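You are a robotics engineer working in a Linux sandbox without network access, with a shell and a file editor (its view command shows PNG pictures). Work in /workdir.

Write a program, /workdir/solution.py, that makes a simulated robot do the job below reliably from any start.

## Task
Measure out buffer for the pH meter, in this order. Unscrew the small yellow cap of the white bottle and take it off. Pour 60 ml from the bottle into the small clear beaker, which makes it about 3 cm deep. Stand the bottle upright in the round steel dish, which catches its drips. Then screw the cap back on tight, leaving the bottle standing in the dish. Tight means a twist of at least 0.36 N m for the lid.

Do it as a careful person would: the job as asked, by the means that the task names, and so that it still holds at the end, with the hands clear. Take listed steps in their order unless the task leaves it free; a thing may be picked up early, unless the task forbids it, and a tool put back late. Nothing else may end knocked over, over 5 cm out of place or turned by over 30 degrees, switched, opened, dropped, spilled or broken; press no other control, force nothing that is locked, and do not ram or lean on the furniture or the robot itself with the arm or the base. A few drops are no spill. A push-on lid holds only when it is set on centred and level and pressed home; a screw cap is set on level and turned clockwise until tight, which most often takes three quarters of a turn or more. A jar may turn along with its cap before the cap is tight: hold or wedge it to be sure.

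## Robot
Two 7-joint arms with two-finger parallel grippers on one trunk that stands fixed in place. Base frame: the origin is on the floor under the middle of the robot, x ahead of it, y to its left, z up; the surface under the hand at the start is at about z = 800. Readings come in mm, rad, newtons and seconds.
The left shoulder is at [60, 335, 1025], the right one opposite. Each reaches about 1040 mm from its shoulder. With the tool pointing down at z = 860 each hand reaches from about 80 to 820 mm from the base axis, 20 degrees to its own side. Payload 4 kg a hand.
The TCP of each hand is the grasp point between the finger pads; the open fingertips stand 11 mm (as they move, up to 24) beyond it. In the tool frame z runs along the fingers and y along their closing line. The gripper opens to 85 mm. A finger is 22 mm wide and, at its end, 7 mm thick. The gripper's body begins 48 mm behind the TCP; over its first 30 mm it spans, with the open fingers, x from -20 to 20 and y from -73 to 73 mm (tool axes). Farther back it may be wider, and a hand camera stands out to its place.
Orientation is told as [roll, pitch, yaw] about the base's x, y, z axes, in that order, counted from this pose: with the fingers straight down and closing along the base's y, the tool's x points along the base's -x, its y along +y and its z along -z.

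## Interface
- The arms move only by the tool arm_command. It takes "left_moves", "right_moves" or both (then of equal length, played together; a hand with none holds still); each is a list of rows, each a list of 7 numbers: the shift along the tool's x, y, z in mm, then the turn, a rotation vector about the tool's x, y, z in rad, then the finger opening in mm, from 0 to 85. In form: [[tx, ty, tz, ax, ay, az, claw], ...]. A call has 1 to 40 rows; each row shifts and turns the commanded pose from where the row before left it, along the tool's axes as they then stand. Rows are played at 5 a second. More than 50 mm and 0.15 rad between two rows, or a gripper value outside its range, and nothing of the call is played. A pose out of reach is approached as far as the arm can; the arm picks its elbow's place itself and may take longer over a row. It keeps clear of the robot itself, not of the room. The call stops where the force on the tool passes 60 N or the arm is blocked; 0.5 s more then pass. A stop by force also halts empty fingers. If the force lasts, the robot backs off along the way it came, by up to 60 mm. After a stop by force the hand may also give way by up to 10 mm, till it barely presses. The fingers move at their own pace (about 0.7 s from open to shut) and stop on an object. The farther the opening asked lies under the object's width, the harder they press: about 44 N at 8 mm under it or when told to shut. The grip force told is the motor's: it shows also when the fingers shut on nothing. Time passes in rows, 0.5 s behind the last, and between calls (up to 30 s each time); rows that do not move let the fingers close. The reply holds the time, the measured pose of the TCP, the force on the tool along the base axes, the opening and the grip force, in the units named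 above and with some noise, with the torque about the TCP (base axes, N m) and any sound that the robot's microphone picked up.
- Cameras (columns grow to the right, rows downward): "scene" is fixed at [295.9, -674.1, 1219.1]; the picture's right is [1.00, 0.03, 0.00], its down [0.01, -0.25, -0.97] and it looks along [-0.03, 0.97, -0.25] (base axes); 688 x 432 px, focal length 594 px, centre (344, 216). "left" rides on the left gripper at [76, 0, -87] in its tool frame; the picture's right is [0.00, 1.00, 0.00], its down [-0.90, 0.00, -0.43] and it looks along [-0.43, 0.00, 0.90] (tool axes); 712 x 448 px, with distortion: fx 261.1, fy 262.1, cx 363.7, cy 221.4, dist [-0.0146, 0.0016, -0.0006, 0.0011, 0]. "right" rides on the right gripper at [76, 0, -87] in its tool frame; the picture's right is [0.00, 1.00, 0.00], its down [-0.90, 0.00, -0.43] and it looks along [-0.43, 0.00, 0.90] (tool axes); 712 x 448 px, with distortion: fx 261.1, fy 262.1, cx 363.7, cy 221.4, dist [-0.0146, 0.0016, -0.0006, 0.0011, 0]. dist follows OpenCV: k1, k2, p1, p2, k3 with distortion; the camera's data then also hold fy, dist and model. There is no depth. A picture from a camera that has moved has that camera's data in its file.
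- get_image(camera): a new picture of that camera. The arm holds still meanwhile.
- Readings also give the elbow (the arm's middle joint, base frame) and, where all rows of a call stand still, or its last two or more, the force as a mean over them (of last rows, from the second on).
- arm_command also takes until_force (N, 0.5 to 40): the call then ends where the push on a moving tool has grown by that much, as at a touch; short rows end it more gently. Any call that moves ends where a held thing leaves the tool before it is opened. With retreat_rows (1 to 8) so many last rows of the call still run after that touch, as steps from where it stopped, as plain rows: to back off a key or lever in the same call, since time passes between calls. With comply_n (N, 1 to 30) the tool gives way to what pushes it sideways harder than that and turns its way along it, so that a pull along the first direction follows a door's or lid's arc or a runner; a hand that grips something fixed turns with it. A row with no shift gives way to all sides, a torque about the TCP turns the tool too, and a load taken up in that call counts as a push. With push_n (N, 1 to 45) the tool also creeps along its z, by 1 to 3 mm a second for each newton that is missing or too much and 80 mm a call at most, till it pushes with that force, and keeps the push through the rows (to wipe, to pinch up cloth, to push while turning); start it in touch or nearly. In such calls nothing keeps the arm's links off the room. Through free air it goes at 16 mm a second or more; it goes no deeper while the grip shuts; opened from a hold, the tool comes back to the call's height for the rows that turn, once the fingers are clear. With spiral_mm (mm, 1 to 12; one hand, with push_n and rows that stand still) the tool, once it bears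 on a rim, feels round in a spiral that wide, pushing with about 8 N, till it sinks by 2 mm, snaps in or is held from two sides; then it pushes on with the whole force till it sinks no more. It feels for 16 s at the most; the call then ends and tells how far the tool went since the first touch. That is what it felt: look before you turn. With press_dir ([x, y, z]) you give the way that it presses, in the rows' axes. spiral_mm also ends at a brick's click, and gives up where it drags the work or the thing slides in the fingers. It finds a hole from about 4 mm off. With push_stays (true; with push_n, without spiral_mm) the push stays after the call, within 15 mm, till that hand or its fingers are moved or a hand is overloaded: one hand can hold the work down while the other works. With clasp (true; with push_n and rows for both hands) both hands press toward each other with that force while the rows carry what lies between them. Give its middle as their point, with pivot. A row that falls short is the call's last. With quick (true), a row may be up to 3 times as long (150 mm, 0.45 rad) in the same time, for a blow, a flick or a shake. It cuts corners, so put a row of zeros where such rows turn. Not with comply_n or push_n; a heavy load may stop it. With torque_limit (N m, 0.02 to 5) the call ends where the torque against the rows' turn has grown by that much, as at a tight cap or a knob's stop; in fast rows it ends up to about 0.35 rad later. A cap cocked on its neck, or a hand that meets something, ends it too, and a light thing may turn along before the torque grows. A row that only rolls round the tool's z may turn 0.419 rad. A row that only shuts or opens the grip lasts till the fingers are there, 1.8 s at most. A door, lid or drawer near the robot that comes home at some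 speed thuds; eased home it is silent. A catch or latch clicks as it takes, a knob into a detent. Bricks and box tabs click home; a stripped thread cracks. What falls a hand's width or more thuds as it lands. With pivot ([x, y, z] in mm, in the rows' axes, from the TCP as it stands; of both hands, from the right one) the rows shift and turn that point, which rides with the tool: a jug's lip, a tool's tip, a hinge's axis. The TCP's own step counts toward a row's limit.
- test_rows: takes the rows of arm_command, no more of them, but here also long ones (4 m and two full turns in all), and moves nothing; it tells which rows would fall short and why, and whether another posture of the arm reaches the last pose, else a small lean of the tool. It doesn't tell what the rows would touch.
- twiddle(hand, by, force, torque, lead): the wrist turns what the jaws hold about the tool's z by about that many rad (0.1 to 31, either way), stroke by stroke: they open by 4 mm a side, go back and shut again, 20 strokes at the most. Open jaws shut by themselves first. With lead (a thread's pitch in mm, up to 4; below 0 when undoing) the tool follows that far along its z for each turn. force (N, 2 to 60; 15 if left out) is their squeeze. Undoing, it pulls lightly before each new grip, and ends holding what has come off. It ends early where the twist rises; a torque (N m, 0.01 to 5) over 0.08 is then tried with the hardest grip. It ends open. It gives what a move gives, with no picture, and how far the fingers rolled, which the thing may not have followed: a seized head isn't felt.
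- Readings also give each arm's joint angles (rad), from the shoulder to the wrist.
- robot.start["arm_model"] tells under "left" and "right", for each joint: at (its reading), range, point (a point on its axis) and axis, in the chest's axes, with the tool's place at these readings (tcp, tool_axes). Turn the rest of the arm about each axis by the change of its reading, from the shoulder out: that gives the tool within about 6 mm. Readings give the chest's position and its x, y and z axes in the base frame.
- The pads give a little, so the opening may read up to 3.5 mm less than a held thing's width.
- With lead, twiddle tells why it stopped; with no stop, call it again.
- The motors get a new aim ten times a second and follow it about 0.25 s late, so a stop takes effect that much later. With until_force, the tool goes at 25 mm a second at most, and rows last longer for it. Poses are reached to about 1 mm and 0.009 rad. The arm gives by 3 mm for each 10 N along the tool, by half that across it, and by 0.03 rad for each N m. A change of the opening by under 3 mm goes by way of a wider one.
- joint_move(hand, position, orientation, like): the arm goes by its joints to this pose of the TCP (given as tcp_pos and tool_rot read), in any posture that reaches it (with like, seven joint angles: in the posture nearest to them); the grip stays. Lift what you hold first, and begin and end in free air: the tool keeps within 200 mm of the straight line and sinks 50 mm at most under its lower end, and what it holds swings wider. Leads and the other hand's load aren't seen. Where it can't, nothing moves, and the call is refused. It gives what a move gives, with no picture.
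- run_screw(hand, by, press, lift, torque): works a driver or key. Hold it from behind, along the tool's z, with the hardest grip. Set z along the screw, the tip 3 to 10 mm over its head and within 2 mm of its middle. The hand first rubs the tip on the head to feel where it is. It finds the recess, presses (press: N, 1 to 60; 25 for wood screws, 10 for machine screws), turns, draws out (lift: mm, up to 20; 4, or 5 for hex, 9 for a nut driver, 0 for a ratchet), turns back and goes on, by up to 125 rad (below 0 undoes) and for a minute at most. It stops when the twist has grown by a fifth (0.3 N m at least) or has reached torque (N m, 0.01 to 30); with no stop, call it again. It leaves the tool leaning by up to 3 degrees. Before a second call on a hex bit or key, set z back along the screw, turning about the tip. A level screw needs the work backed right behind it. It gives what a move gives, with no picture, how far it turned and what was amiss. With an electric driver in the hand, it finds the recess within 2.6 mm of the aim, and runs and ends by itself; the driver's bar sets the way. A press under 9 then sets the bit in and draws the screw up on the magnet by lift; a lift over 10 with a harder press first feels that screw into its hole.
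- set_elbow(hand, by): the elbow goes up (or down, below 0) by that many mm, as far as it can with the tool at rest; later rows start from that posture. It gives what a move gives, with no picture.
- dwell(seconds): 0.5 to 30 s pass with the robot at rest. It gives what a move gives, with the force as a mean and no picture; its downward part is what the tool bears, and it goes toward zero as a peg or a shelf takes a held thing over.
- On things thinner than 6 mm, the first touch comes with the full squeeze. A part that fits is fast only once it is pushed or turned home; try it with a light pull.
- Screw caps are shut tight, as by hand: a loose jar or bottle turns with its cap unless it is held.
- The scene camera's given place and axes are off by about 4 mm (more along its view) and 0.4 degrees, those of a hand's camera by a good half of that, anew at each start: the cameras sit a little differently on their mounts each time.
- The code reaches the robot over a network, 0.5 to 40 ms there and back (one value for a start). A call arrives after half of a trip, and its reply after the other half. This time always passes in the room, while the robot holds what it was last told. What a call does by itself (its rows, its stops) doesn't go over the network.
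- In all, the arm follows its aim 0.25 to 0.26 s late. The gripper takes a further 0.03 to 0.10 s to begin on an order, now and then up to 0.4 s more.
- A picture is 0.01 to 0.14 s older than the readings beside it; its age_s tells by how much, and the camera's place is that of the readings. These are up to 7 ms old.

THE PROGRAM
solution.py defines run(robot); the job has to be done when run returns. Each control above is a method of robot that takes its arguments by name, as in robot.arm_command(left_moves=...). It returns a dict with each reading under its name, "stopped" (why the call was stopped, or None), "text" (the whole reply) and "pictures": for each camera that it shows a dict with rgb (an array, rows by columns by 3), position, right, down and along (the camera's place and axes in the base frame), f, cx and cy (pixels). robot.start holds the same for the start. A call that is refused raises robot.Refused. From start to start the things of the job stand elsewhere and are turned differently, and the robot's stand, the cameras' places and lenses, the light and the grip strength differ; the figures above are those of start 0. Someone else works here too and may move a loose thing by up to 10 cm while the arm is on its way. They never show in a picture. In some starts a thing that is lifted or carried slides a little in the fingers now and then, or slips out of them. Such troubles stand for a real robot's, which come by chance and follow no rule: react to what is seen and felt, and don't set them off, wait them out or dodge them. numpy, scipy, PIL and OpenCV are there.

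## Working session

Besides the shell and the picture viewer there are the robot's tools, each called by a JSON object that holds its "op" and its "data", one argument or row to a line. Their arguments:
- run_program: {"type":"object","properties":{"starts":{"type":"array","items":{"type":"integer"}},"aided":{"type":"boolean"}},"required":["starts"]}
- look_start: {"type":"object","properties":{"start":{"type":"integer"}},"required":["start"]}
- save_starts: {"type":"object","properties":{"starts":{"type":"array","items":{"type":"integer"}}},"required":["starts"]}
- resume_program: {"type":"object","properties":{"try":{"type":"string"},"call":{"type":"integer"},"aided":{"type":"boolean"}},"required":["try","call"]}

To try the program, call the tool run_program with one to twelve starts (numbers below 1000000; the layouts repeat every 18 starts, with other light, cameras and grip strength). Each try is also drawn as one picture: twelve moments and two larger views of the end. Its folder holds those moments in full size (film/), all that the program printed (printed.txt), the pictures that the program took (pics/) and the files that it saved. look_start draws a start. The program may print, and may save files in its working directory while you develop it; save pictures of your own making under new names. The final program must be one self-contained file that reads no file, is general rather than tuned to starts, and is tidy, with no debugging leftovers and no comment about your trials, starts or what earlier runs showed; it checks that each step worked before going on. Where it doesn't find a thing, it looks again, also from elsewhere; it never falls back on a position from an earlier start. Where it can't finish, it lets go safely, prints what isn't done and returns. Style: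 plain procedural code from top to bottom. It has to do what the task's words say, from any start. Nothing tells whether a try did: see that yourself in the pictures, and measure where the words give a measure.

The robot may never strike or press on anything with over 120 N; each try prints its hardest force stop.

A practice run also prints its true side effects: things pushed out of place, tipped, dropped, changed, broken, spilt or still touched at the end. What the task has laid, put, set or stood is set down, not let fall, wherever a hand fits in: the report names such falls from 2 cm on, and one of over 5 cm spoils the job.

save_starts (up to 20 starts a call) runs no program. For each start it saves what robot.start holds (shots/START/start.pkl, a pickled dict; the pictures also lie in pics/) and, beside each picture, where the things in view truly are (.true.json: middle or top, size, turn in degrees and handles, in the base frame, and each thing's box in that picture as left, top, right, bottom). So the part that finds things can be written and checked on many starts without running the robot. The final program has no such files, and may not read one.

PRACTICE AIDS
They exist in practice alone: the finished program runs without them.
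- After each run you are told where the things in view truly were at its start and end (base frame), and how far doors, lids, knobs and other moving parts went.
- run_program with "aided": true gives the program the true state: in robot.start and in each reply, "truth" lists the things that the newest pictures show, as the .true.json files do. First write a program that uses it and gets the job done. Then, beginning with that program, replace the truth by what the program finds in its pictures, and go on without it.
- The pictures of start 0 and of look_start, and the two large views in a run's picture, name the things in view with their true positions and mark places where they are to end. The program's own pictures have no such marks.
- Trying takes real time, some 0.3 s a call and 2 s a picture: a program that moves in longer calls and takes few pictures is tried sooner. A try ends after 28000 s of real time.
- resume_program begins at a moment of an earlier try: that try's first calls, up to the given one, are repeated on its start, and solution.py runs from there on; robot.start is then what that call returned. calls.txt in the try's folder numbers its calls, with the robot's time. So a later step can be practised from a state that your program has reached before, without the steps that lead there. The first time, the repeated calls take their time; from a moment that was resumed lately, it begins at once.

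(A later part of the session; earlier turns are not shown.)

View /workdir/pics/over0.png

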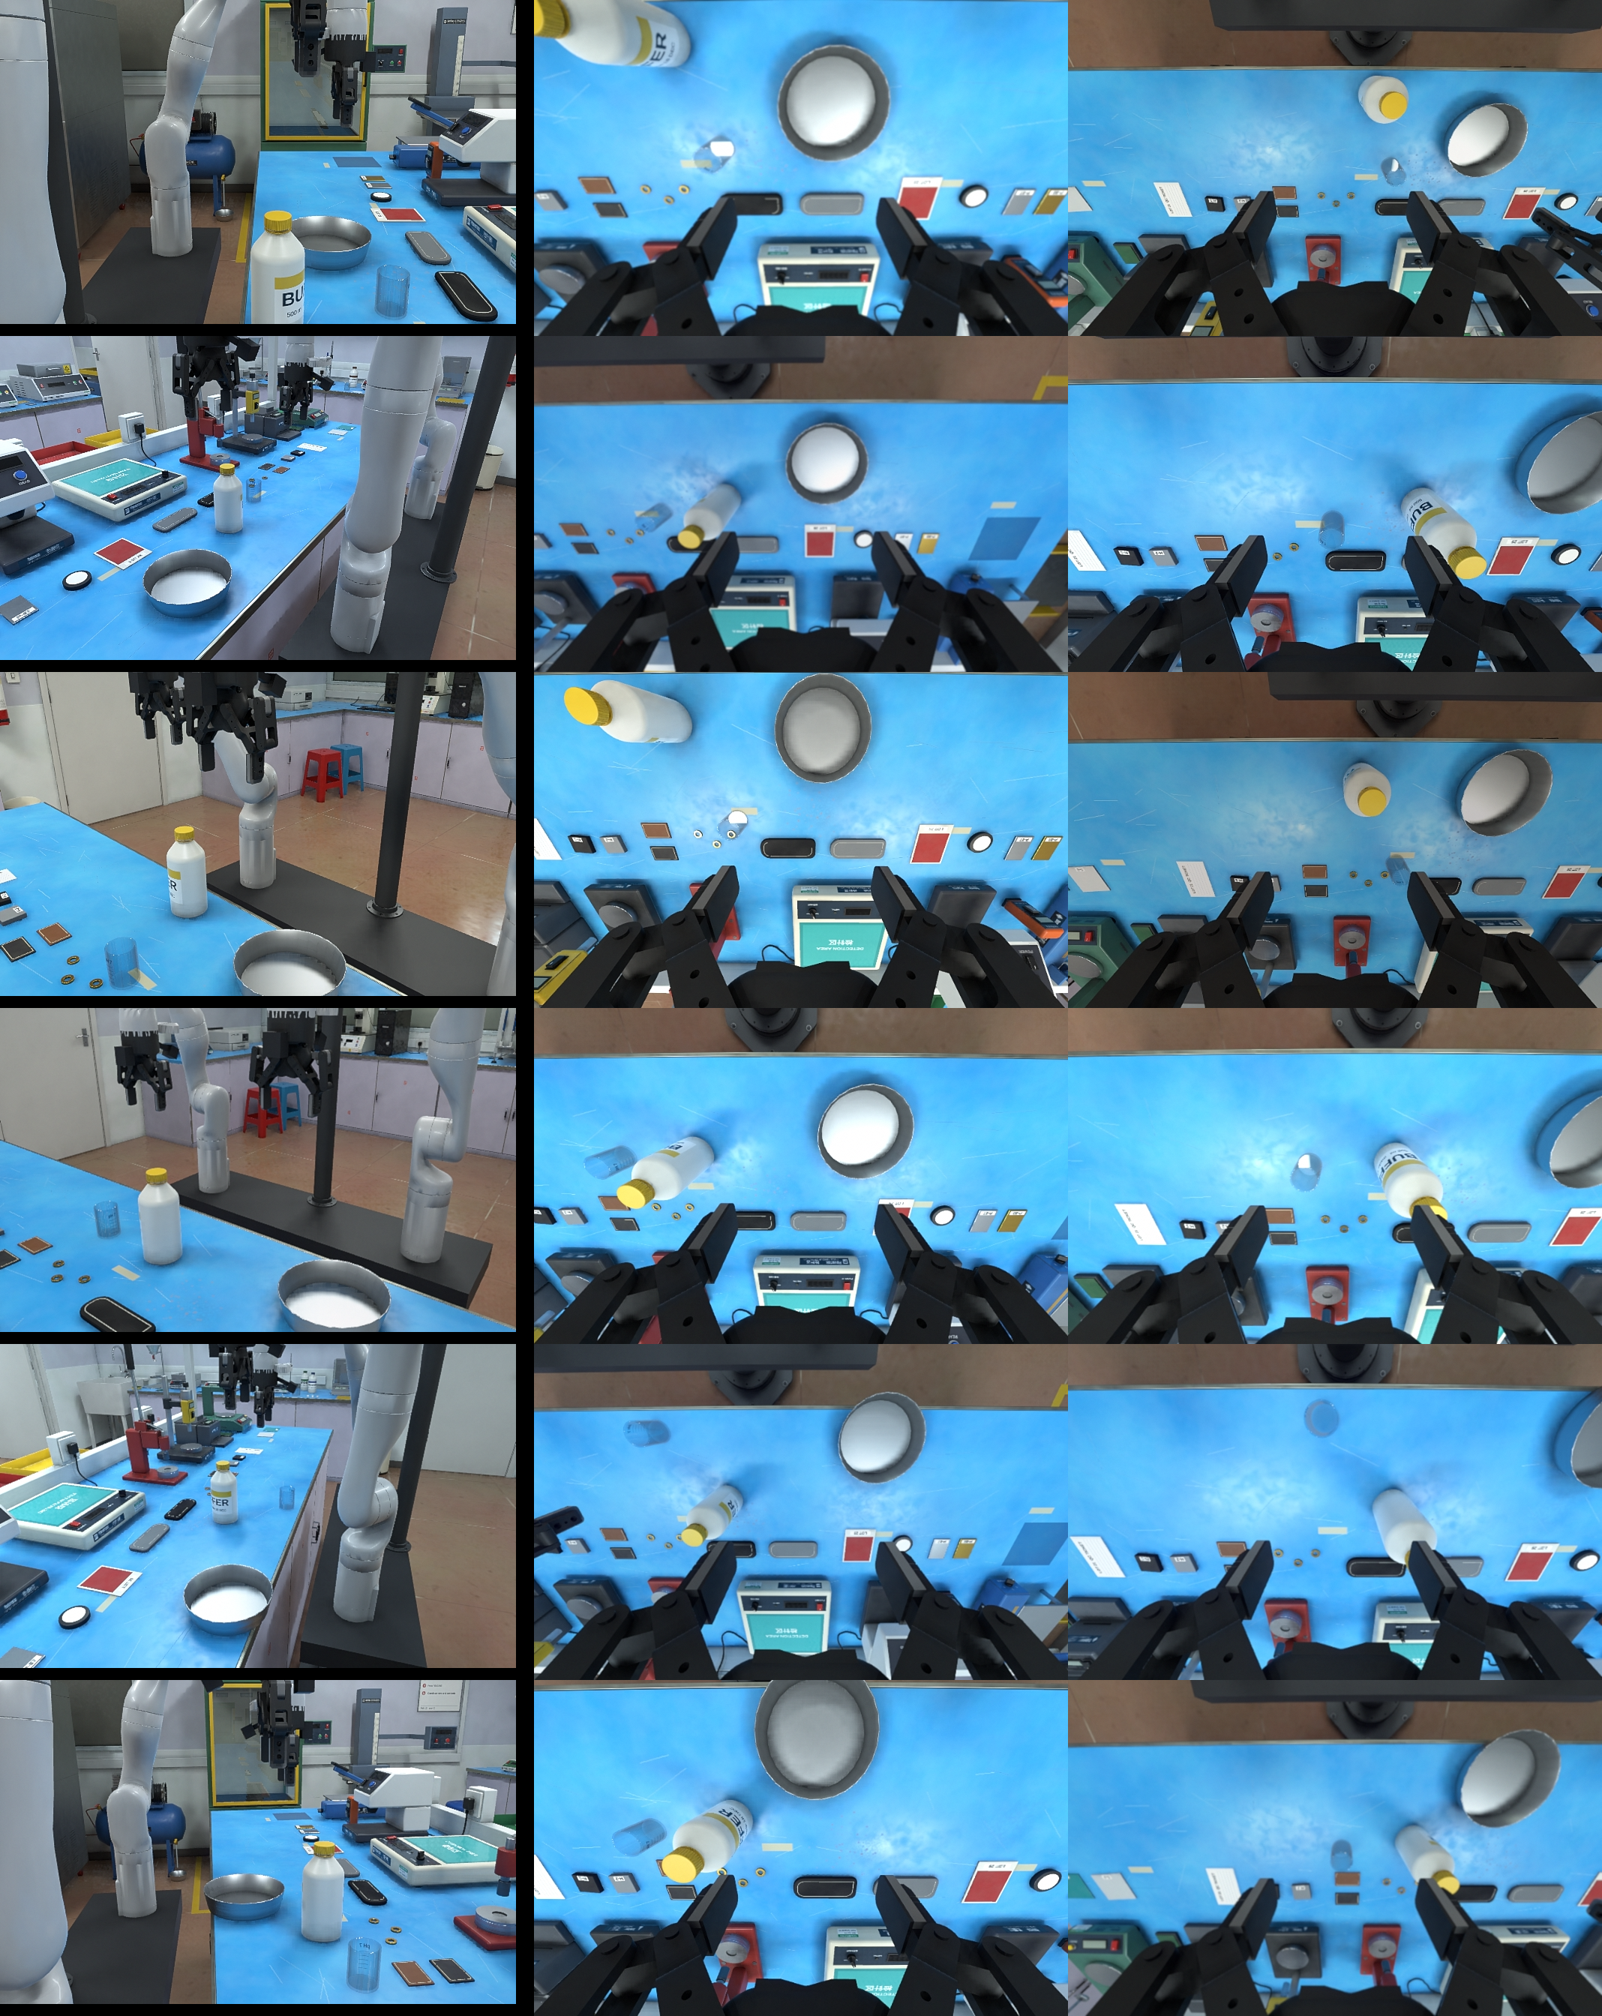

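View /workdir/pics/over1.png

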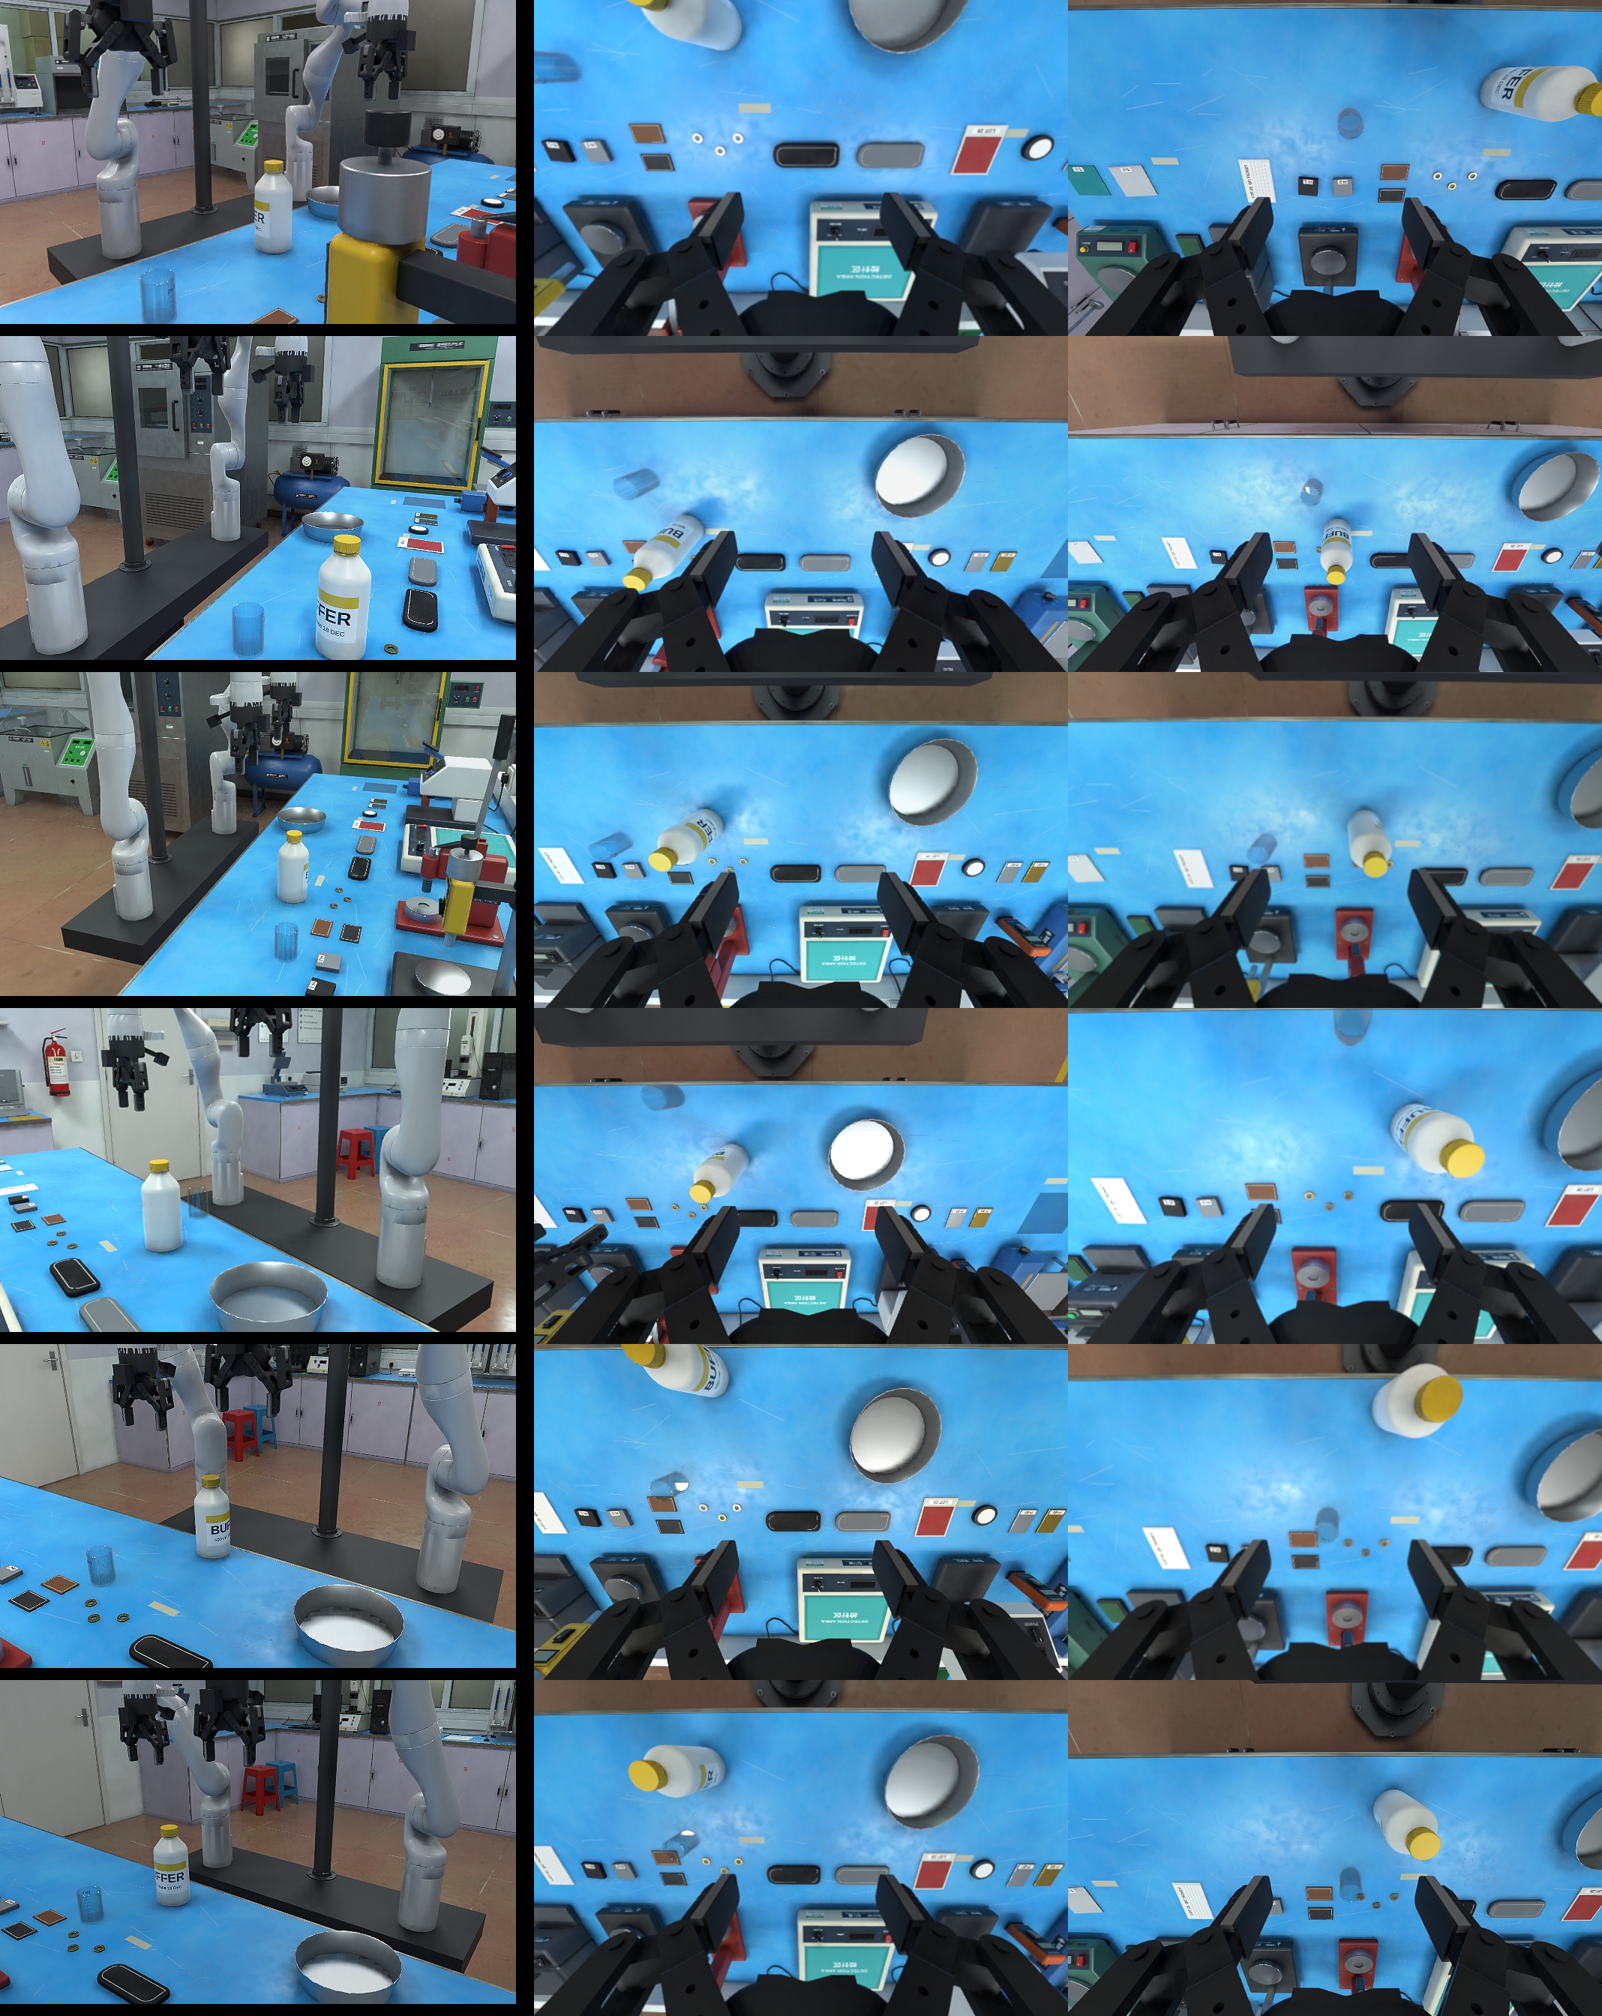

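View /workdir/pics/over2.png

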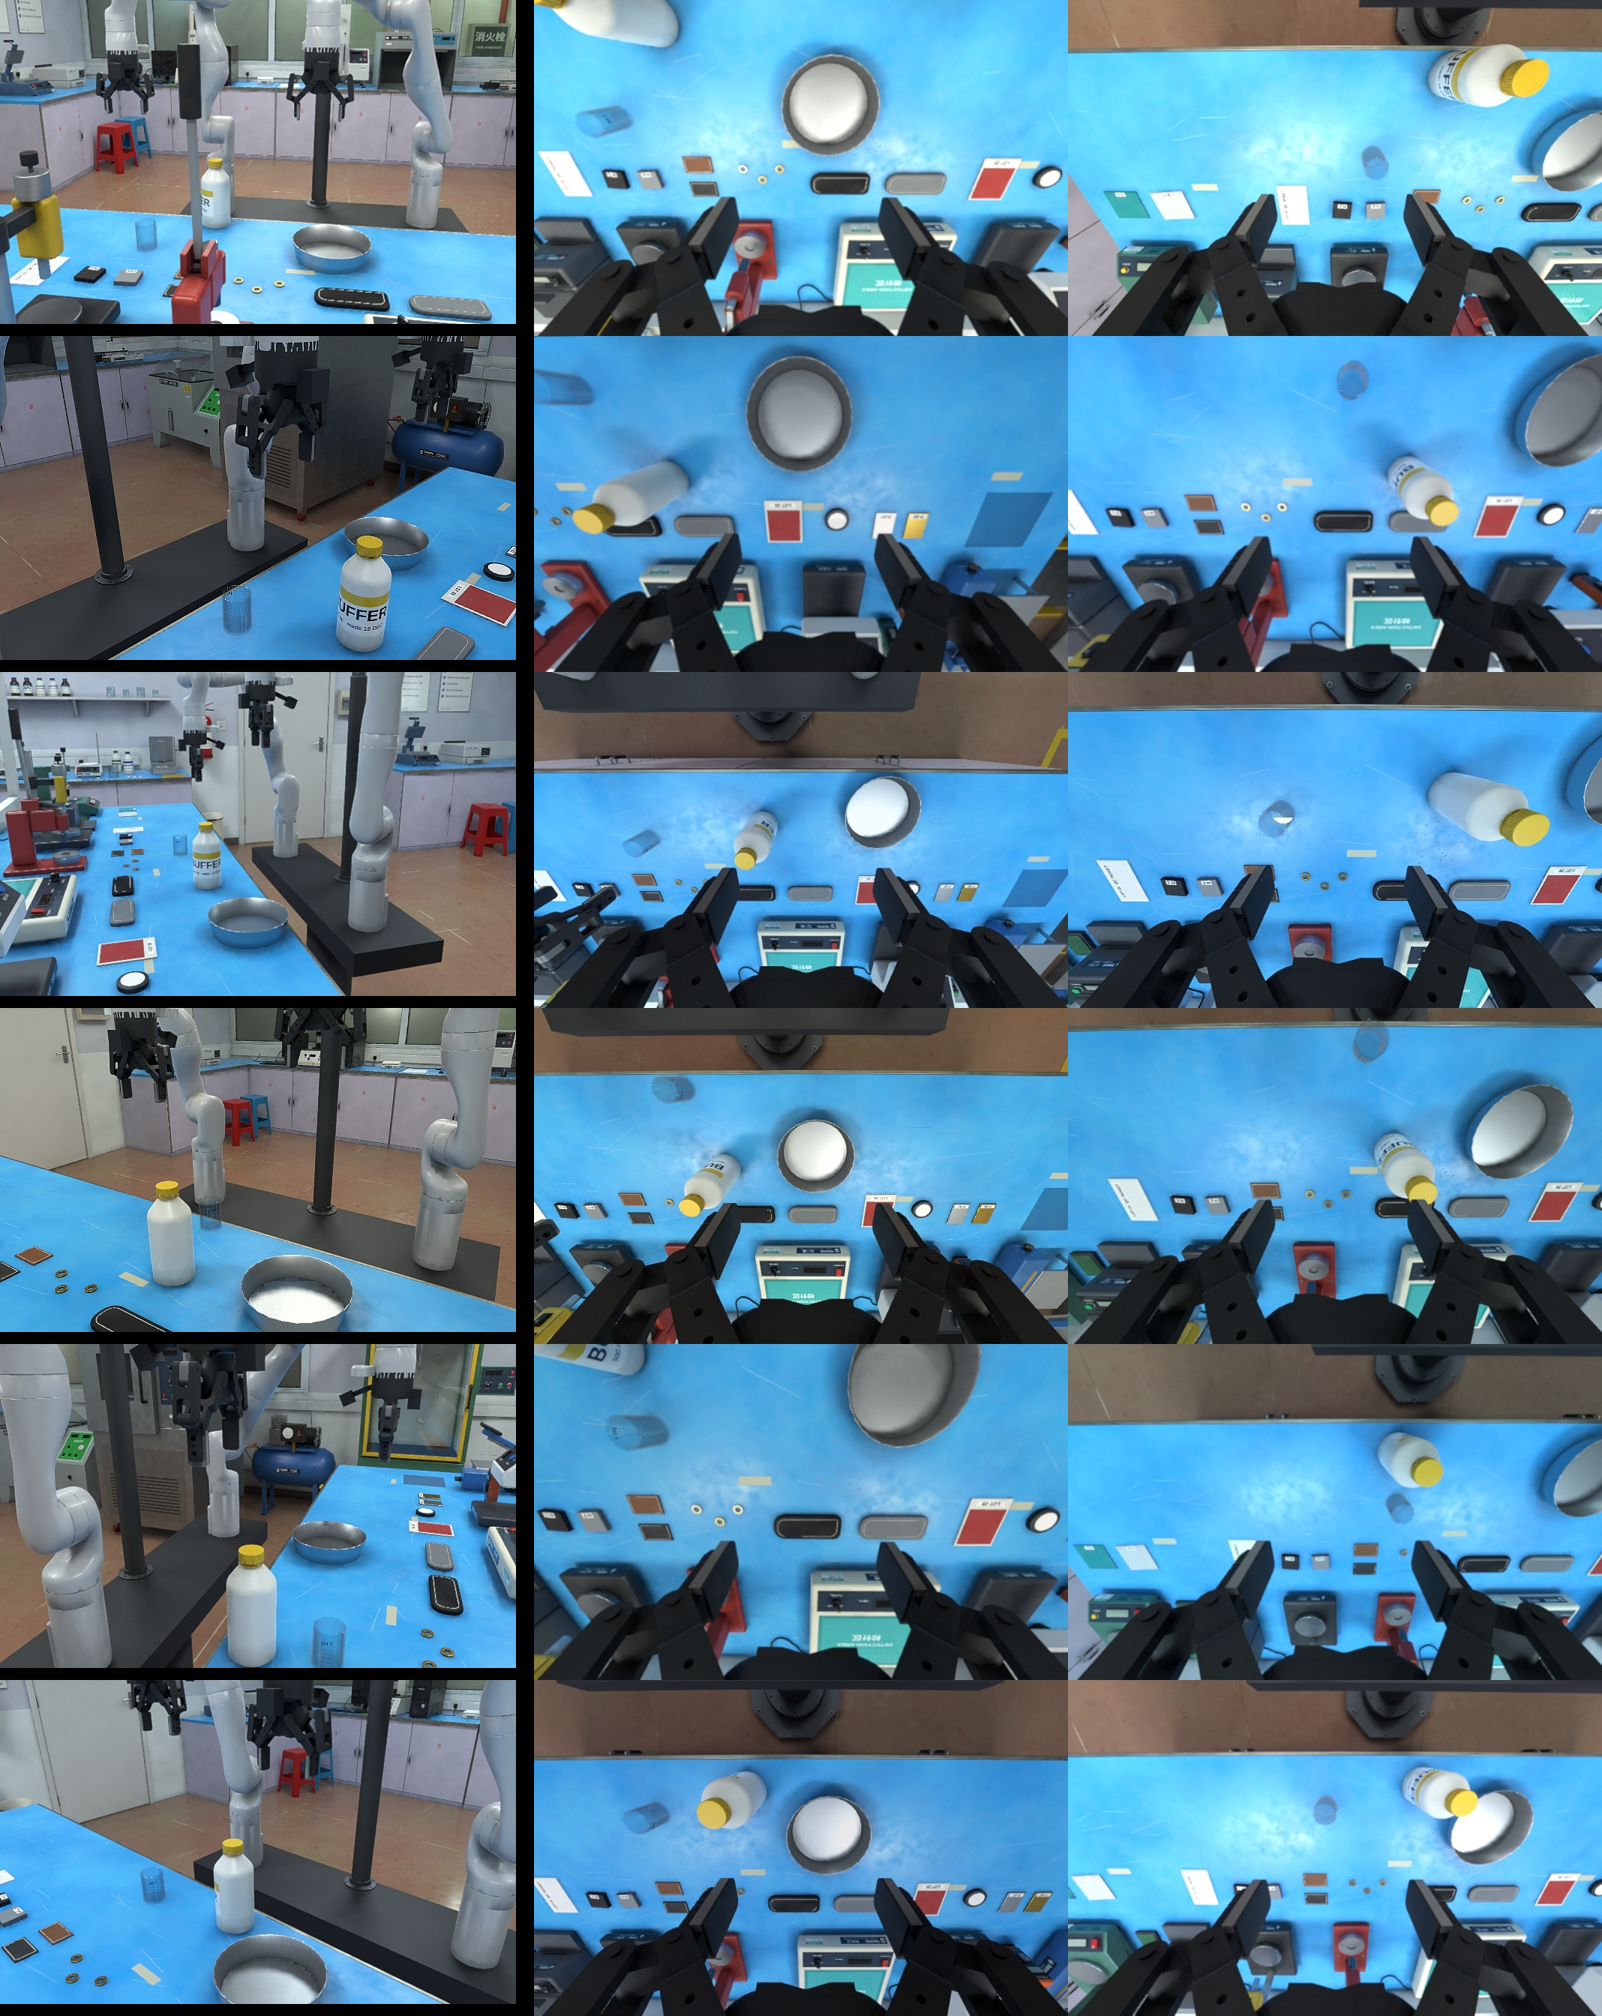

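```bash
cd /workdir; cat > crop.py <<'E'
import pickle,json,numpy as np,sys,cv2
from PIL import Image
tiles=[]
for i,name in [(7,'buffer bottle'),(16,'buffer bottle'),(16,'beaker'),(6,'beaker')]:
    s=pickle.load(open(f'shots/{i}/start.pkl','rb'))
    t=[t for t in json.load(open(f'shots/{i}/pics/000_scene.true.json'))['things'] if t['name']==name][0]
    l,tp,r,b=t['box']
    im=s['pictures']['scene']['rgb'][max(0,tp-15):b+10,max(0,l-15):r+15]
    k=700/im.shape[0]
    tiles.append(cv2.resize(im,None,fx=k,fy=k,interpolation=cv2.INTER_CUBIC)[:700])
Image.fromarray(np.hstack(tiles)).save('pics/crop.png')
E
python3 crop.py
cat > kin.py <<'E'
import numpy as np,pickle
from scipy.spatial.transform import Rotation as Rot
def fk(m,q,chest=np.array([0,0,1024.8])):
    R=np.eye(3);p=np.zeros(3);pts=[];axs=[]
    for a,c,q0,qi in zip(m['axis'],m['point'],m['at'],q):
        a=np.array(a)/np.linalg.norm(a);c=np.array(c)
        pts.append(R@c+p+chest);axs.append(R@a)
        Ri=Rot.from_rotvec(a*(qi-q0)).as_matrix()
        p=R@(c-Ri@c)+p;R=R@Ri
    return R@np.array(m['tcp'])+p+chest,R@np.array(m['tool_axes']).T,np.array(pts),np.array(axs)
if __name__=='__main__':
    np.set_printoptions(precision=3,suppress=True,linewidth=150)
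    for i in range(18):
        s=pickle.load(open(f'shots/{i}/start.pkl','rb'))
        print(i,s['left_joint angles'],s['right_joint angles'])
    for i in (0,5):
      s=pickle.load(open(f'shots/{i}/start.pkl','rb'))
      for h in('left','right'):
        p,R,pts,axs=fk(s['arm_model'][h],np.zeros(7));print(h,p,R,np.hstack([pts,axs]),sep='\n')
E
python3 kin.py
```

```text
0 [-0.007, 0.304, -0.634, 1.389, 0.178, 1.506, 2.525] [0.578, 0.045, 0.044, 1.295, -0.002, 1.801, 2.608]
1 [-0.316, -0.024, -0.003, 1.405, 0.0, 1.761, -2.831] [0.86, 0.4, 0.017, 1.182, -0.007, 1.559, 2.297]
2 [0.564, 0.534, -0.237, 0.698, 0.127, 1.92, 2.416] [1.913, -0.534, 1.03, 1.525, 0.475, 1.876, 2.344]
3 [-0.115, 0.248, -0.684, 1.325, 0.155, 1.623, 2.597] [-0.162, 0.248, -0.71, 1.464, 0.161, 1.487, 2.595]
4 [0.733, -0.068, 0.583, 1.384, 0.038, 1.813, 3.0] [0.784, 0.312, 0.012, 1.312, -0.003, 1.518, 2.37]
5 [0.054, 0.223, -0.438, 1.456, 0.094, 1.482, 2.651] [0.539, 0.075, -0.037, 1.388, 0.003, 1.679, 2.566]
6 [0.518, 0.703, -0.141, 0.572, 0.096, 1.869, 2.543] [0.361, 0.309, 1.04, 1.286, -0.267, 1.689, -2.517]
7 [0.611, 0.148, -0.031, 1.335, 0.005, 1.658, 2.499] [1.384, -0.091, 0.827, 1.37, 0.068, 1.833, 2.601]
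8 [0.723, 0.271, 0.002, 1.051, 0.0, 1.82, 2.421] [0.082, 0.026, -0.119, 1.419, 0.003, 1.696, 2.943]
9 [0.595, -0.007, 0.105, 1.326, 0.0, 1.822, 2.651] [-0.01, 0.319, -0.663, 1.375, 0.194, 1.511, 2.503]
10 [0.567, 0.449, -0.073, 0.82, 0.035, 1.873, 2.517] [-0.812, 0.363, -1.499, 1.524, 0.363, 1.59, 2.466]
11 [0.525, 0.436, -0.14, 0.873, 0.061, 1.834, 2.505] [2.082, -0.524, 1.211, 1.59, 0.494, 1.73, 2.306]
12 [0.703, 0.55, 0.002, 0.777, -0.002, 1.813, 2.438] [-0.014, 0.105, 0.565, 1.473, -0.056, 1.58, -2.566]
13 [0.201, 0.278, 0.763, 1.318, -0.19, 1.618, -2.609] [0.705, 0.557, -0.009, 0.773, 0.005, 1.812, 2.429]
14 [0.909, -0.038, 0.421, 1.321, 0.016, 1.855, 2.656] [0.08, 0.319, -0.562, 1.356, 0.168, 1.513, 2.513]
15 [0.545, 0.093, -0.035, 1.258, 0.003, 1.792, 2.562] [-0.321, 0.272, -0.935, 1.374, 0.218, 1.6, 2.553]
16 [0.52, 0.688, -0.14, 0.703, 0.089, 1.754, 2.531] [-0.084, 0.007, 0.141, 1.445, -0.002, 1.689, -2.915]
17 [0.73, 0.246, 0.017, 1.21, -0.003, 1.686, 2.428] [2.03, -0.211, 1.534, 1.367, 0.215, 1.777, 2.691]
left
[  60.033  328.607 2069.425]
[[-1.  0. -0.]
 [-0. -1.  0.]
 [-0.  0.  1.]]
[[  60.     330.     896.4      0.       0.      -1.   ]
 [  60.036  335.4   1024.8      0.       1.       0.   ]
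 [  59.994  341.785 1235.204   -0.       0.       1.   ]
 [  60.016  335.37  1445.59    -0.       1.      -0.   ]
 [  60.034  329.005 1653.99    -0.      -0.       1.   ]
 [  60.07   328.844 1759.925   -0.       1.       0.   ]
 [  60.063  328.605 1927.325   -0.       0.       1.   ]]
right
[  59.981 -328.661 2069.427]
[[-1.  0. -0.]
 [-0. -1.  0.]
 [-0.  0.  1.]]
[[  60.    -330.     896.4      0.       0.       1.   ]
 [  59.977 -335.353 1024.8     -0.       1.       0.   ]
 [  60.026 -341.764 1235.222   -0.      -0.      -1.   ]
 [  59.994 -335.409 1445.553   -0.       1.      -0.   ]
 [  59.965 -329.033 1654.059   -0.      -0.      -1.   ]
 [  60.028 -328.758 1759.927   -0.       1.      -0.   ]
 [  59.983 -328.681 1927.327    0.      -0.      -1.   ]]
left
[  59.863  328.607 2069.38 ]
[[-1. -0. -0.]
 [ 0. -1.  0.]
 [-0.  0.  1.]]
[[  60.     330.     896.4      0.       0.      -1.   ]
 [  60.011  335.408 1024.8      0.       1.       0.   ]
 [  59.994  341.713 1235.156   -0.      -0.       1.   ]
 [  59.949  335.337 1445.506    0.       1.       0.   ]
 [  59.931  329.006 1653.93    -0.       0.       1.   ]
 [  59.87   328.808 1759.88     0.       1.      -0.   ]
 [  59.867  328.611 1927.38    -0.       0.       1.   ]]
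right
[  59.903 -328.658 2069.446]
[[-1. -0.  0.]
 [ 0. -1. -0.]
 [ 0. -0.  1.]]
[[  60.    -330.     896.4      0.       0.       1.   ]
 [  60.037 -335.385 1024.8      0.       1.       0.   ]
 [  60.032 -341.741 1235.184   -0.       0.      -1.   ]
 [  59.977 -335.331 1445.547   -0.       1.       0.   ]
 [  59.951 -328.98  1654.003    0.      -0.      -1.   ]
 [  59.915 -328.875 1759.946    0.       1.       0.   ]
 [  59.897 -328.656 1927.446   -0.       0.      -1.   ]]
```

View /workdir/pics/crop.png

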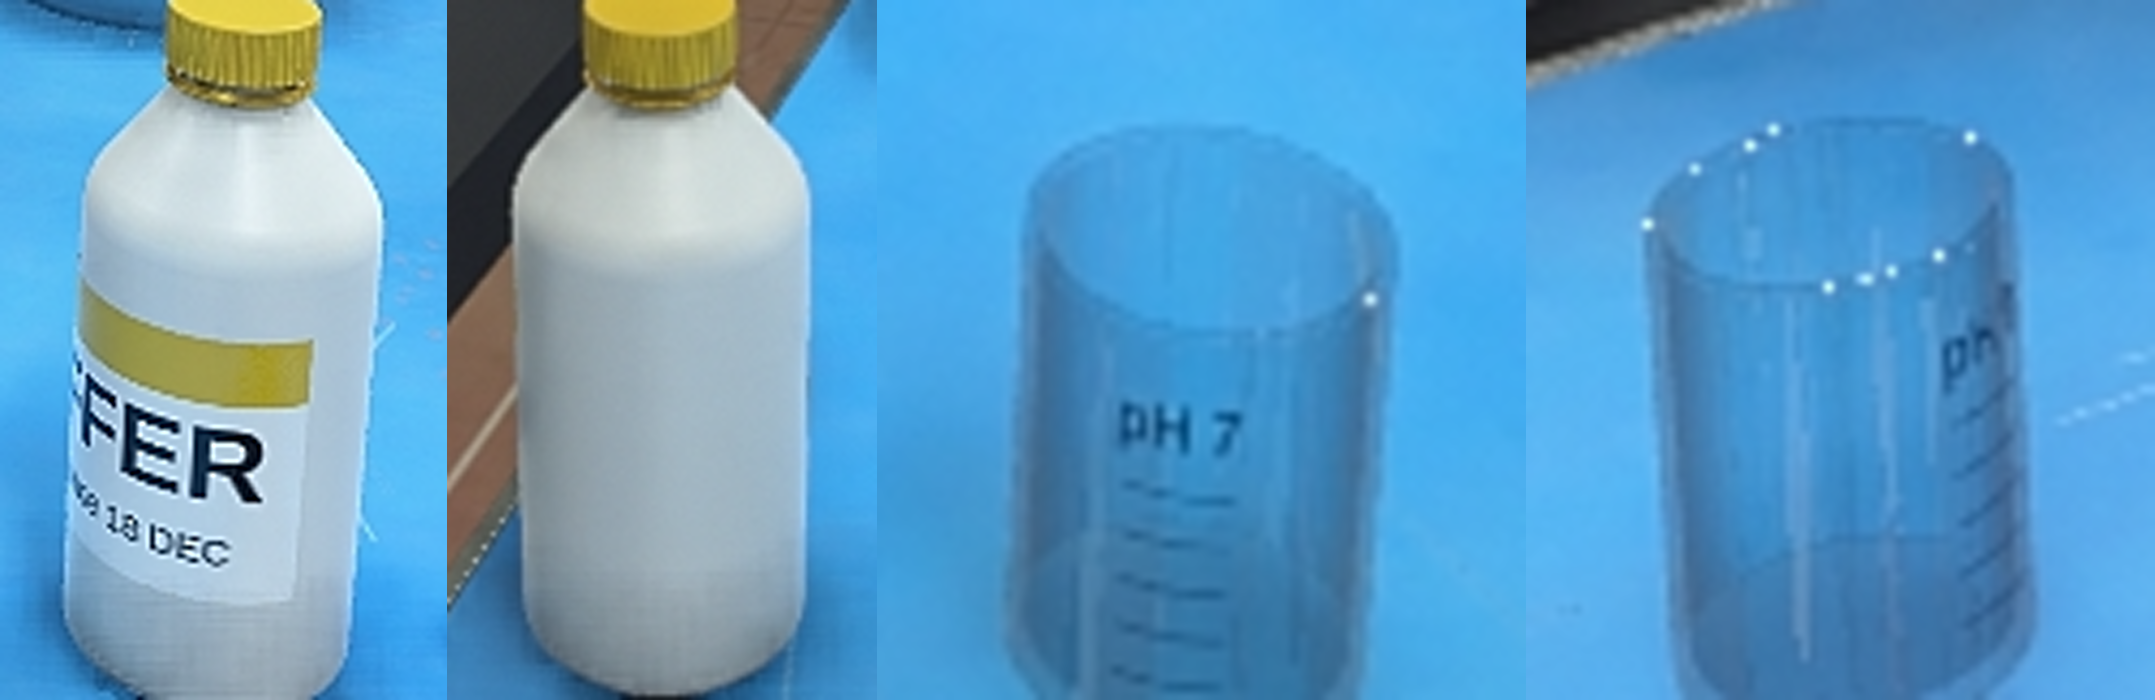

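```bash
cd /workdir; cat > reach.py <<'E'
import numpy as np,pickle
from scipy.spatial.transform import Rotation as Rot
from kin import fk
np.set_printoptions(precision=2,suppress=True,linewidth=170)
s=pickle.load(open('shots/0/start.pkl','rb'))
def side(head,pitch,roll=0):
    h,p=np.radians(head),np.radians(pitch)
    z=np.array([np.cos(h)*np.cos(p),np.sin(h)*np.cos(p),-np.sin(p)])
    x=np.array([np.cos(h)*np.sin(p),np.sin(h)*np.sin(p),np.cos(p)])
    R=np.column_stack([x,np.cross(z,x),z])
    return R@Rot.from_rotvec([0,0,np.radians(roll)]).as_matrix()
def ik(m,p,R,q):
    q=np.array(q,float);rg=np.array(m['range']);mid=rg.mean(1);half=(rg[:,1]-rg[:,0])/2
    for it in range(80):
        pp,RR,pts,ax=fk(m,q)
        e=np.r_[(p-pp)/300,Rot.from_matrix(R@RR.T).as_rotvec()]
        J=np.vstack([np.cross(ax,pp-pts).T/300,ax.T])
        Ji=J.T@np.linalg.inv(J@J.T+1e-3*np.eye(6))
        g=-((q-mid)/half)**5*0.3
        dq=Ji@e+((np.eye(7)-Ji@J)@g if it<65 else 0)
        q=np.clip(q+dq*min(1,0.3/max(1e-9,abs(dq).max())),rg[:,0],rg[:,1])
    return q,np.linalg.norm(e),(half-abs(q-mid)).min(),pts
if __name__=='__main__':
  m=s['arm_model']['right']
  for pos in [(302,-289),(310,-81),(573,-211),(485,203),(400,0),(391,467),(323,466),(281,-132),(533,-457),(459,-447)]:
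    print(pos)
    for head in (30,50,70,90,110,130):
        q,e,mg,pts=ik(m,np.array([*pos,900.]),side(head,12),[-0.5,0.5,0,1.8,1.2,1.2,0])
        print('  ',head,q,round(e,3),round(mg,2),'elbow',pts[3].round(),'wrist',pts[5].round())
E
python3 reach.py
```

```text
(302, -289)
   30 [ 0.58 -1.55  2.44  2.53  0.95  0.1   1.5 ] 0.863 0.0 elbow [-283. -574. 1038.] wrist [  -3. -536.  899.]
   50 [ 1.   -1.57  2.09  2.53  0.45  0.28  1.65] 0.325 0.0 elbow [-156. -691. 1030.] wrist [ 118. -562.  946.]
   70 [-1.82  1.47 -1.14  2.37  0.1   0.64  1.91] 0.0 0.16 elbow [ -50. -734. 1072.] wrist [ 198. -573.  964.]
   90 [-1.56  1.44 -1.16  2.13  0.08  0.97  1.94] 0.0 0.4 elbow [  57. -746. 1087.] wrist [ 302. -592.  964.]
   110 [-1.29  1.43 -1.17  1.91  0.1   1.27  1.96] 0.0 0.62 elbow [ 164. -733. 1088.] wrist [ 405. -574.  964.]
   130 [-1.03  1.43 -1.15  1.72  0.13  1.54  2.01] 0.0 0.5 elbow [ 264. -692. 1090.] wrist [ 497. -521.  964.]
(310, -81)
   30 [ 1.99  1.42  0.4   2.53 -0.94 -1.57 -1.3 ] 0.77 0.0 elbow [-105.   52. 1085.] wrist [  47. -131.  880.]
   50 [ 2.75 -2.2   2.41  2.53  0.91 -2.04  2.34] 1.033 0.0 elbow [ 381. -452.  781.] wrist [ 170. -224.  827.]
   70 [ 0.06  1.18  0.41  2.53 -1.63  1.83  3.05] 0.601 0.0 elbow [ 450. -315. 1183.] wrist [ 280. -389.  929.]
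   90 [-1.    1.57 -1.2   2.44  0.01  0.1   1.87] 0.0 0.09 elbow [ 279. -689. 1032.] wrist [ 310. -384.  964.]
   110 [-0.85  1.48 -1.2   2.13 -0.02  0.62  1.9 ] 0.0 0.4 elbow [ 330. -650. 1069.] wrist [ 413. -366.  964.]
   130 [-0.63  1.45 -1.18  1.83 -0.01  1.05  1.93] 0.0 0.7 elbow [ 392. -582. 1083.] wrist [ 505. -313.  964.]
(573, -211)
   30 [-0.7   1.2  -0.77  2.46  0.49 -1.2   0.81] 0.0 0.07 elbow [ 355. -586. 1181.] wrist [ 311. -362.  964.]
   50 [-0.04  0.96  0.41  2.22 -1.98  1.67  3.01] 0.0 0.04 elbow [ 406. -351. 1264.] wrist [ 378. -443.  964.]
   70 [-1.07  1.5  -1.25  1.84 -0.17  0.46  1.89] 0.0 0.69 elbow [ 253. -703. 1059.] wrist [ 469. -495.  964.]
   90 [-0.88  1.44 -1.14  1.45 -0.19  1.03  1.93] 0.0 0.76 elbow [ 319. -656. 1084.] wrist [ 573. -514.  964.]
   110 [-0.64  1.5  -1.12  1.01 -0.11  1.55  1.91] 0.0 0.5 elbow [ 392. -586. 1062.] wrist [ 676. -496.  964.]
   130 [-0.3   1.6  -1.14  0.39 -0.01  2.04  1.94] 0.136 0.0 elbow [ 459. -464. 1017.] wrist [ 768. -444.  965.]
(485, 203)
   30 [ 0.69  1.13 -0.71  1.94  2.6   1.53 -2.5 ] 0.0 0.46 elbow [ 355.  -94. 1210.] wrist [223.  52. 964.]
   50 [ 0.22  1.38 -1.1   2.05  3.05  1.3  -2.04] 0.053 0.0 elbow [ 464. -247. 1110.] wrist [290. -29. 964.]
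   70 [ 0.06  1.25 -0.93  1.97  0.41 -0.76  0.76] 0.0 0.57 elbow [ 458. -315. 1161.] wrist [381. -82. 964.]
   90 [-0.16  1.59 -1.36  1.69 -0.01  0.04  1.63] 0.0 0.61 elbow [ 474. -408. 1024.] wrist [ 485. -100.  964.]
   110 [-0.03  1.46 -1.13  1.28 -0.36  0.73  1.92] 0.0 0.74 elbow [ 477. -353. 1077.] wrist [588. -82. 964.]
   130 [ 0.22  1.52 -1.01  0.68 -0.31  1.41  1.84] 0.0 0.63 elbow [ 472. -249. 1051.] wrist [680. -29. 964.]
(400, 0)
   30 [-1.28 -1.5  -1.96  2.53 -0.16 -1.29 -1.37] 0.21 0.0 elbow [ -74.   68. 1049.] wrist [ 155. -126.  956.]
   50 [-0.01  1.42 -0.84  2.53  0.29 -1.79  1.08] 0.293 0.0 elbow [ 475. -341. 1092.] wrist [ 239. -200.  940.]
   70 [ 0.69  1.12  0.69  2.53 -2.15  2.04  3.05] 0.058 0.0 elbow [ 356.  -92. 1206.] wrist [ 297. -284.  964.]
   90 [-0.22  0.98 -0.4   2.19 -1.58  1.03  3.05] 0.087 0.0 elbow [ 400. -411. 1260.] wrist [ 400. -303.  964.]
   110 [-0.57  1.46 -1.2   1.83 -0.16  0.67  1.93] 0.0 0.7 elbow [ 407. -562. 1076.] wrist [ 503. -285.  964.]
   130 [-0.36  1.45 -1.14  1.46 -0.12  1.18  1.93] 0.0 0.75 elbow [ 448. -484. 1083.] wrist [ 595. -232.  964.]
(391, 467)
   30 [ 1.46  1.25 -0.01  0.97  1.81  0.95 -2.23] 0.0 0.82 elbow [ 109.   67. 1156.] wrist [129. 316. 964.]
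   50 [ 1.04  1.22 -0.59  1.3   2.6   0.99 -2.31] 0.0 0.45 elbow [ 264.    8. 1171.] wrist [196. 235. 964.]
   70 [ 1.48  1.17  0.62  1.43  0.17 -0.78 -0.67] 0.0 1.02 elbow [ 100.   57. 1184.] wrist [288. 182. 964.]
   90 [ 0.64  1.29 -0.73  1.24  1.   -0.42 -0.07] 0.0 0.91 elbow [ 387.  -93. 1145.] wrist [391. 164. 964.]
   110 [ 0.56  1.57 -1.25  0.8  -0.2   0.58  1.68] 0.0 0.63 elbow [ 423. -116. 1030.] wrist [495. 182. 964.]
   130 [ 1.11  1.73 -1.34  0.03 -0.08  2.04  1.56] 1.52 0.0 elbow [255.  38. 962.] wrist [382. 321. 914.]
(323, 466)
   30 [ 1.57  1.24 -0.01  1.    1.74  1.03 -2.23] 0.0 0.82 elbow [  68.   68. 1160.] wrist [ 61. 315. 964.]
   50 [ 1.17  1.19 -0.54  1.36  2.51  1.08 -2.35] 0.0 0.55 elbow [ 218.   27. 1183.] wrist [128. 234. 964.]
   70 [ 0.73  1.43 -1.13  1.49  3.02  0.9  -1.95] 0.0 0.03 elbow [ 377.  -61. 1088.] wrist [219. 182. 964.]
   90 [ 0.84  1.16 -0.45  1.41  0.7  -0.63 -0.03] 0.0 1.04 elbow [ 322.  -49. 1196.] wrist [323. 163. 964.]
   110 [ 0.53  1.59 -1.35  1.06 -0.04  0.34  1.59] 0.0 0.61 elbow [ 429. -128. 1021.] wrist [427. 181. 964.]
   130 [ 0.81  1.61 -0.99  0.24 -0.4   1.23  1.68] 0.0 0.21 elbow [ 357.  -32. 1013.] wrist [518. 234. 964.]
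(281, -132)
   30 [ 0.24 -1.99 -1.99  2.53 -2.32  0.61  0.28] 1.09 0.0 elbow [-307. -436.  847.] wrist [ -87. -214.  881.]
   50 [ 1.16 -1.61  2.93  2.53  0.72 -0.35  2.18] 1.293 0.0 elbow [ -91. -723. 1011.] wrist [  54. -498.  846.]
   70 [-0.78  1.28 -0.13  2.53 -1.58  1.11  3.05] 0.905 0.0 elbow [ 341. -619. 1144.] wrist [ 223. -459.  901.]
   90 [-1.22  1.55 -1.16  2.48  0.13  0.27  1.82] 0.0 0.05 elbow [ 197. -728. 1041.] wrist [ 281. -435.  964.]
   110 [-1.01  1.47 -1.18  2.19  0.04  0.72  1.89] 0.0 0.34 elbow [ 273. -690. 1072.] wrist [ 385. -417.  964.]
   130 [-0.77  1.45 -1.18  1.93  0.05  1.09  1.93] 0.0 0.6 elbow [ 352. -627. 1083.] wrist [ 476. -364.  964.]
(533, -457)
   30 [-1.7   1.59 -1.31  2.15  0.17  0.06  1.58] 0.0 0.38 elbow [  -6. -746. 1023.] wrist [ 271. -608.  964.]
   50 [-1.57  1.47 -1.21  1.8  -0.16  0.66  1.91] 0.0 0.73 elbow [  49. -748. 1072.] wrist [ 338. -689.  964.]
   70 [-1.36  1.44 -1.13  1.42 -0.14  1.18  1.93] 0.0 0.76 elbow [ 139. -739. 1084.] wrist [ 429. -741.  964.]
   90 [-1.11  1.5  -1.13  1.01 -0.05  1.66  1.93] 0.0 0.38 elbow [ 238. -710. 1060.] wrist [ 533. -760.  964.]
   110 [-0.8   1.58 -1.12  0.47  0.02  2.04  2.  ] 0.217 0.0 elbow [ 348. -637. 1025.] wrist [ 637. -745.  965.]
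   130 [-0.31  1.76 -1.06  0.03  0.17  2.04  2.29] 0.909 0.0 elbow [ 452. -465.  953.] wrist [ 750. -548.  895.]
(459, -447)
   30 [-1.89  1.56 -1.24  2.3  -0.21  0.09  2.02] 0.0 0.23 elbow [ -81. -726. 1036.] wrist [ 197. -598.  964.]
   50 [-1.75  1.46 -1.19  1.97 -0.13  0.66  1.95] 0.0 0.56 elbow [ -22. -739. 1079.] wrist [ 264. -679.  964.]
   70 [-1.53  1.43 -1.14  1.64 -0.09  1.13  1.95] 0.0 0.77 elbow [  68. -746. 1090.] wrist [ 355. -731.  964.]
   90 [-1.29  1.46 -1.14  1.3  -0.01  1.55  1.95] 0.0 0.5 elbow [ 165. -734. 1075.] wrist [ 459. -750.  964.]
   110 [-1.04  1.5  -1.11  0.98  0.05  1.94  2.02] 0.0 0.11 elbow [ 265. -696. 1061.] wrist [ 562. -732.  964.]
   130 [-0.73  1.52 -0.93  0.57  0.06  2.04  2.24] 0.459 0.0 elbow [ 367. -617. 1052.] wrist [ 661. -692.  970.]
```

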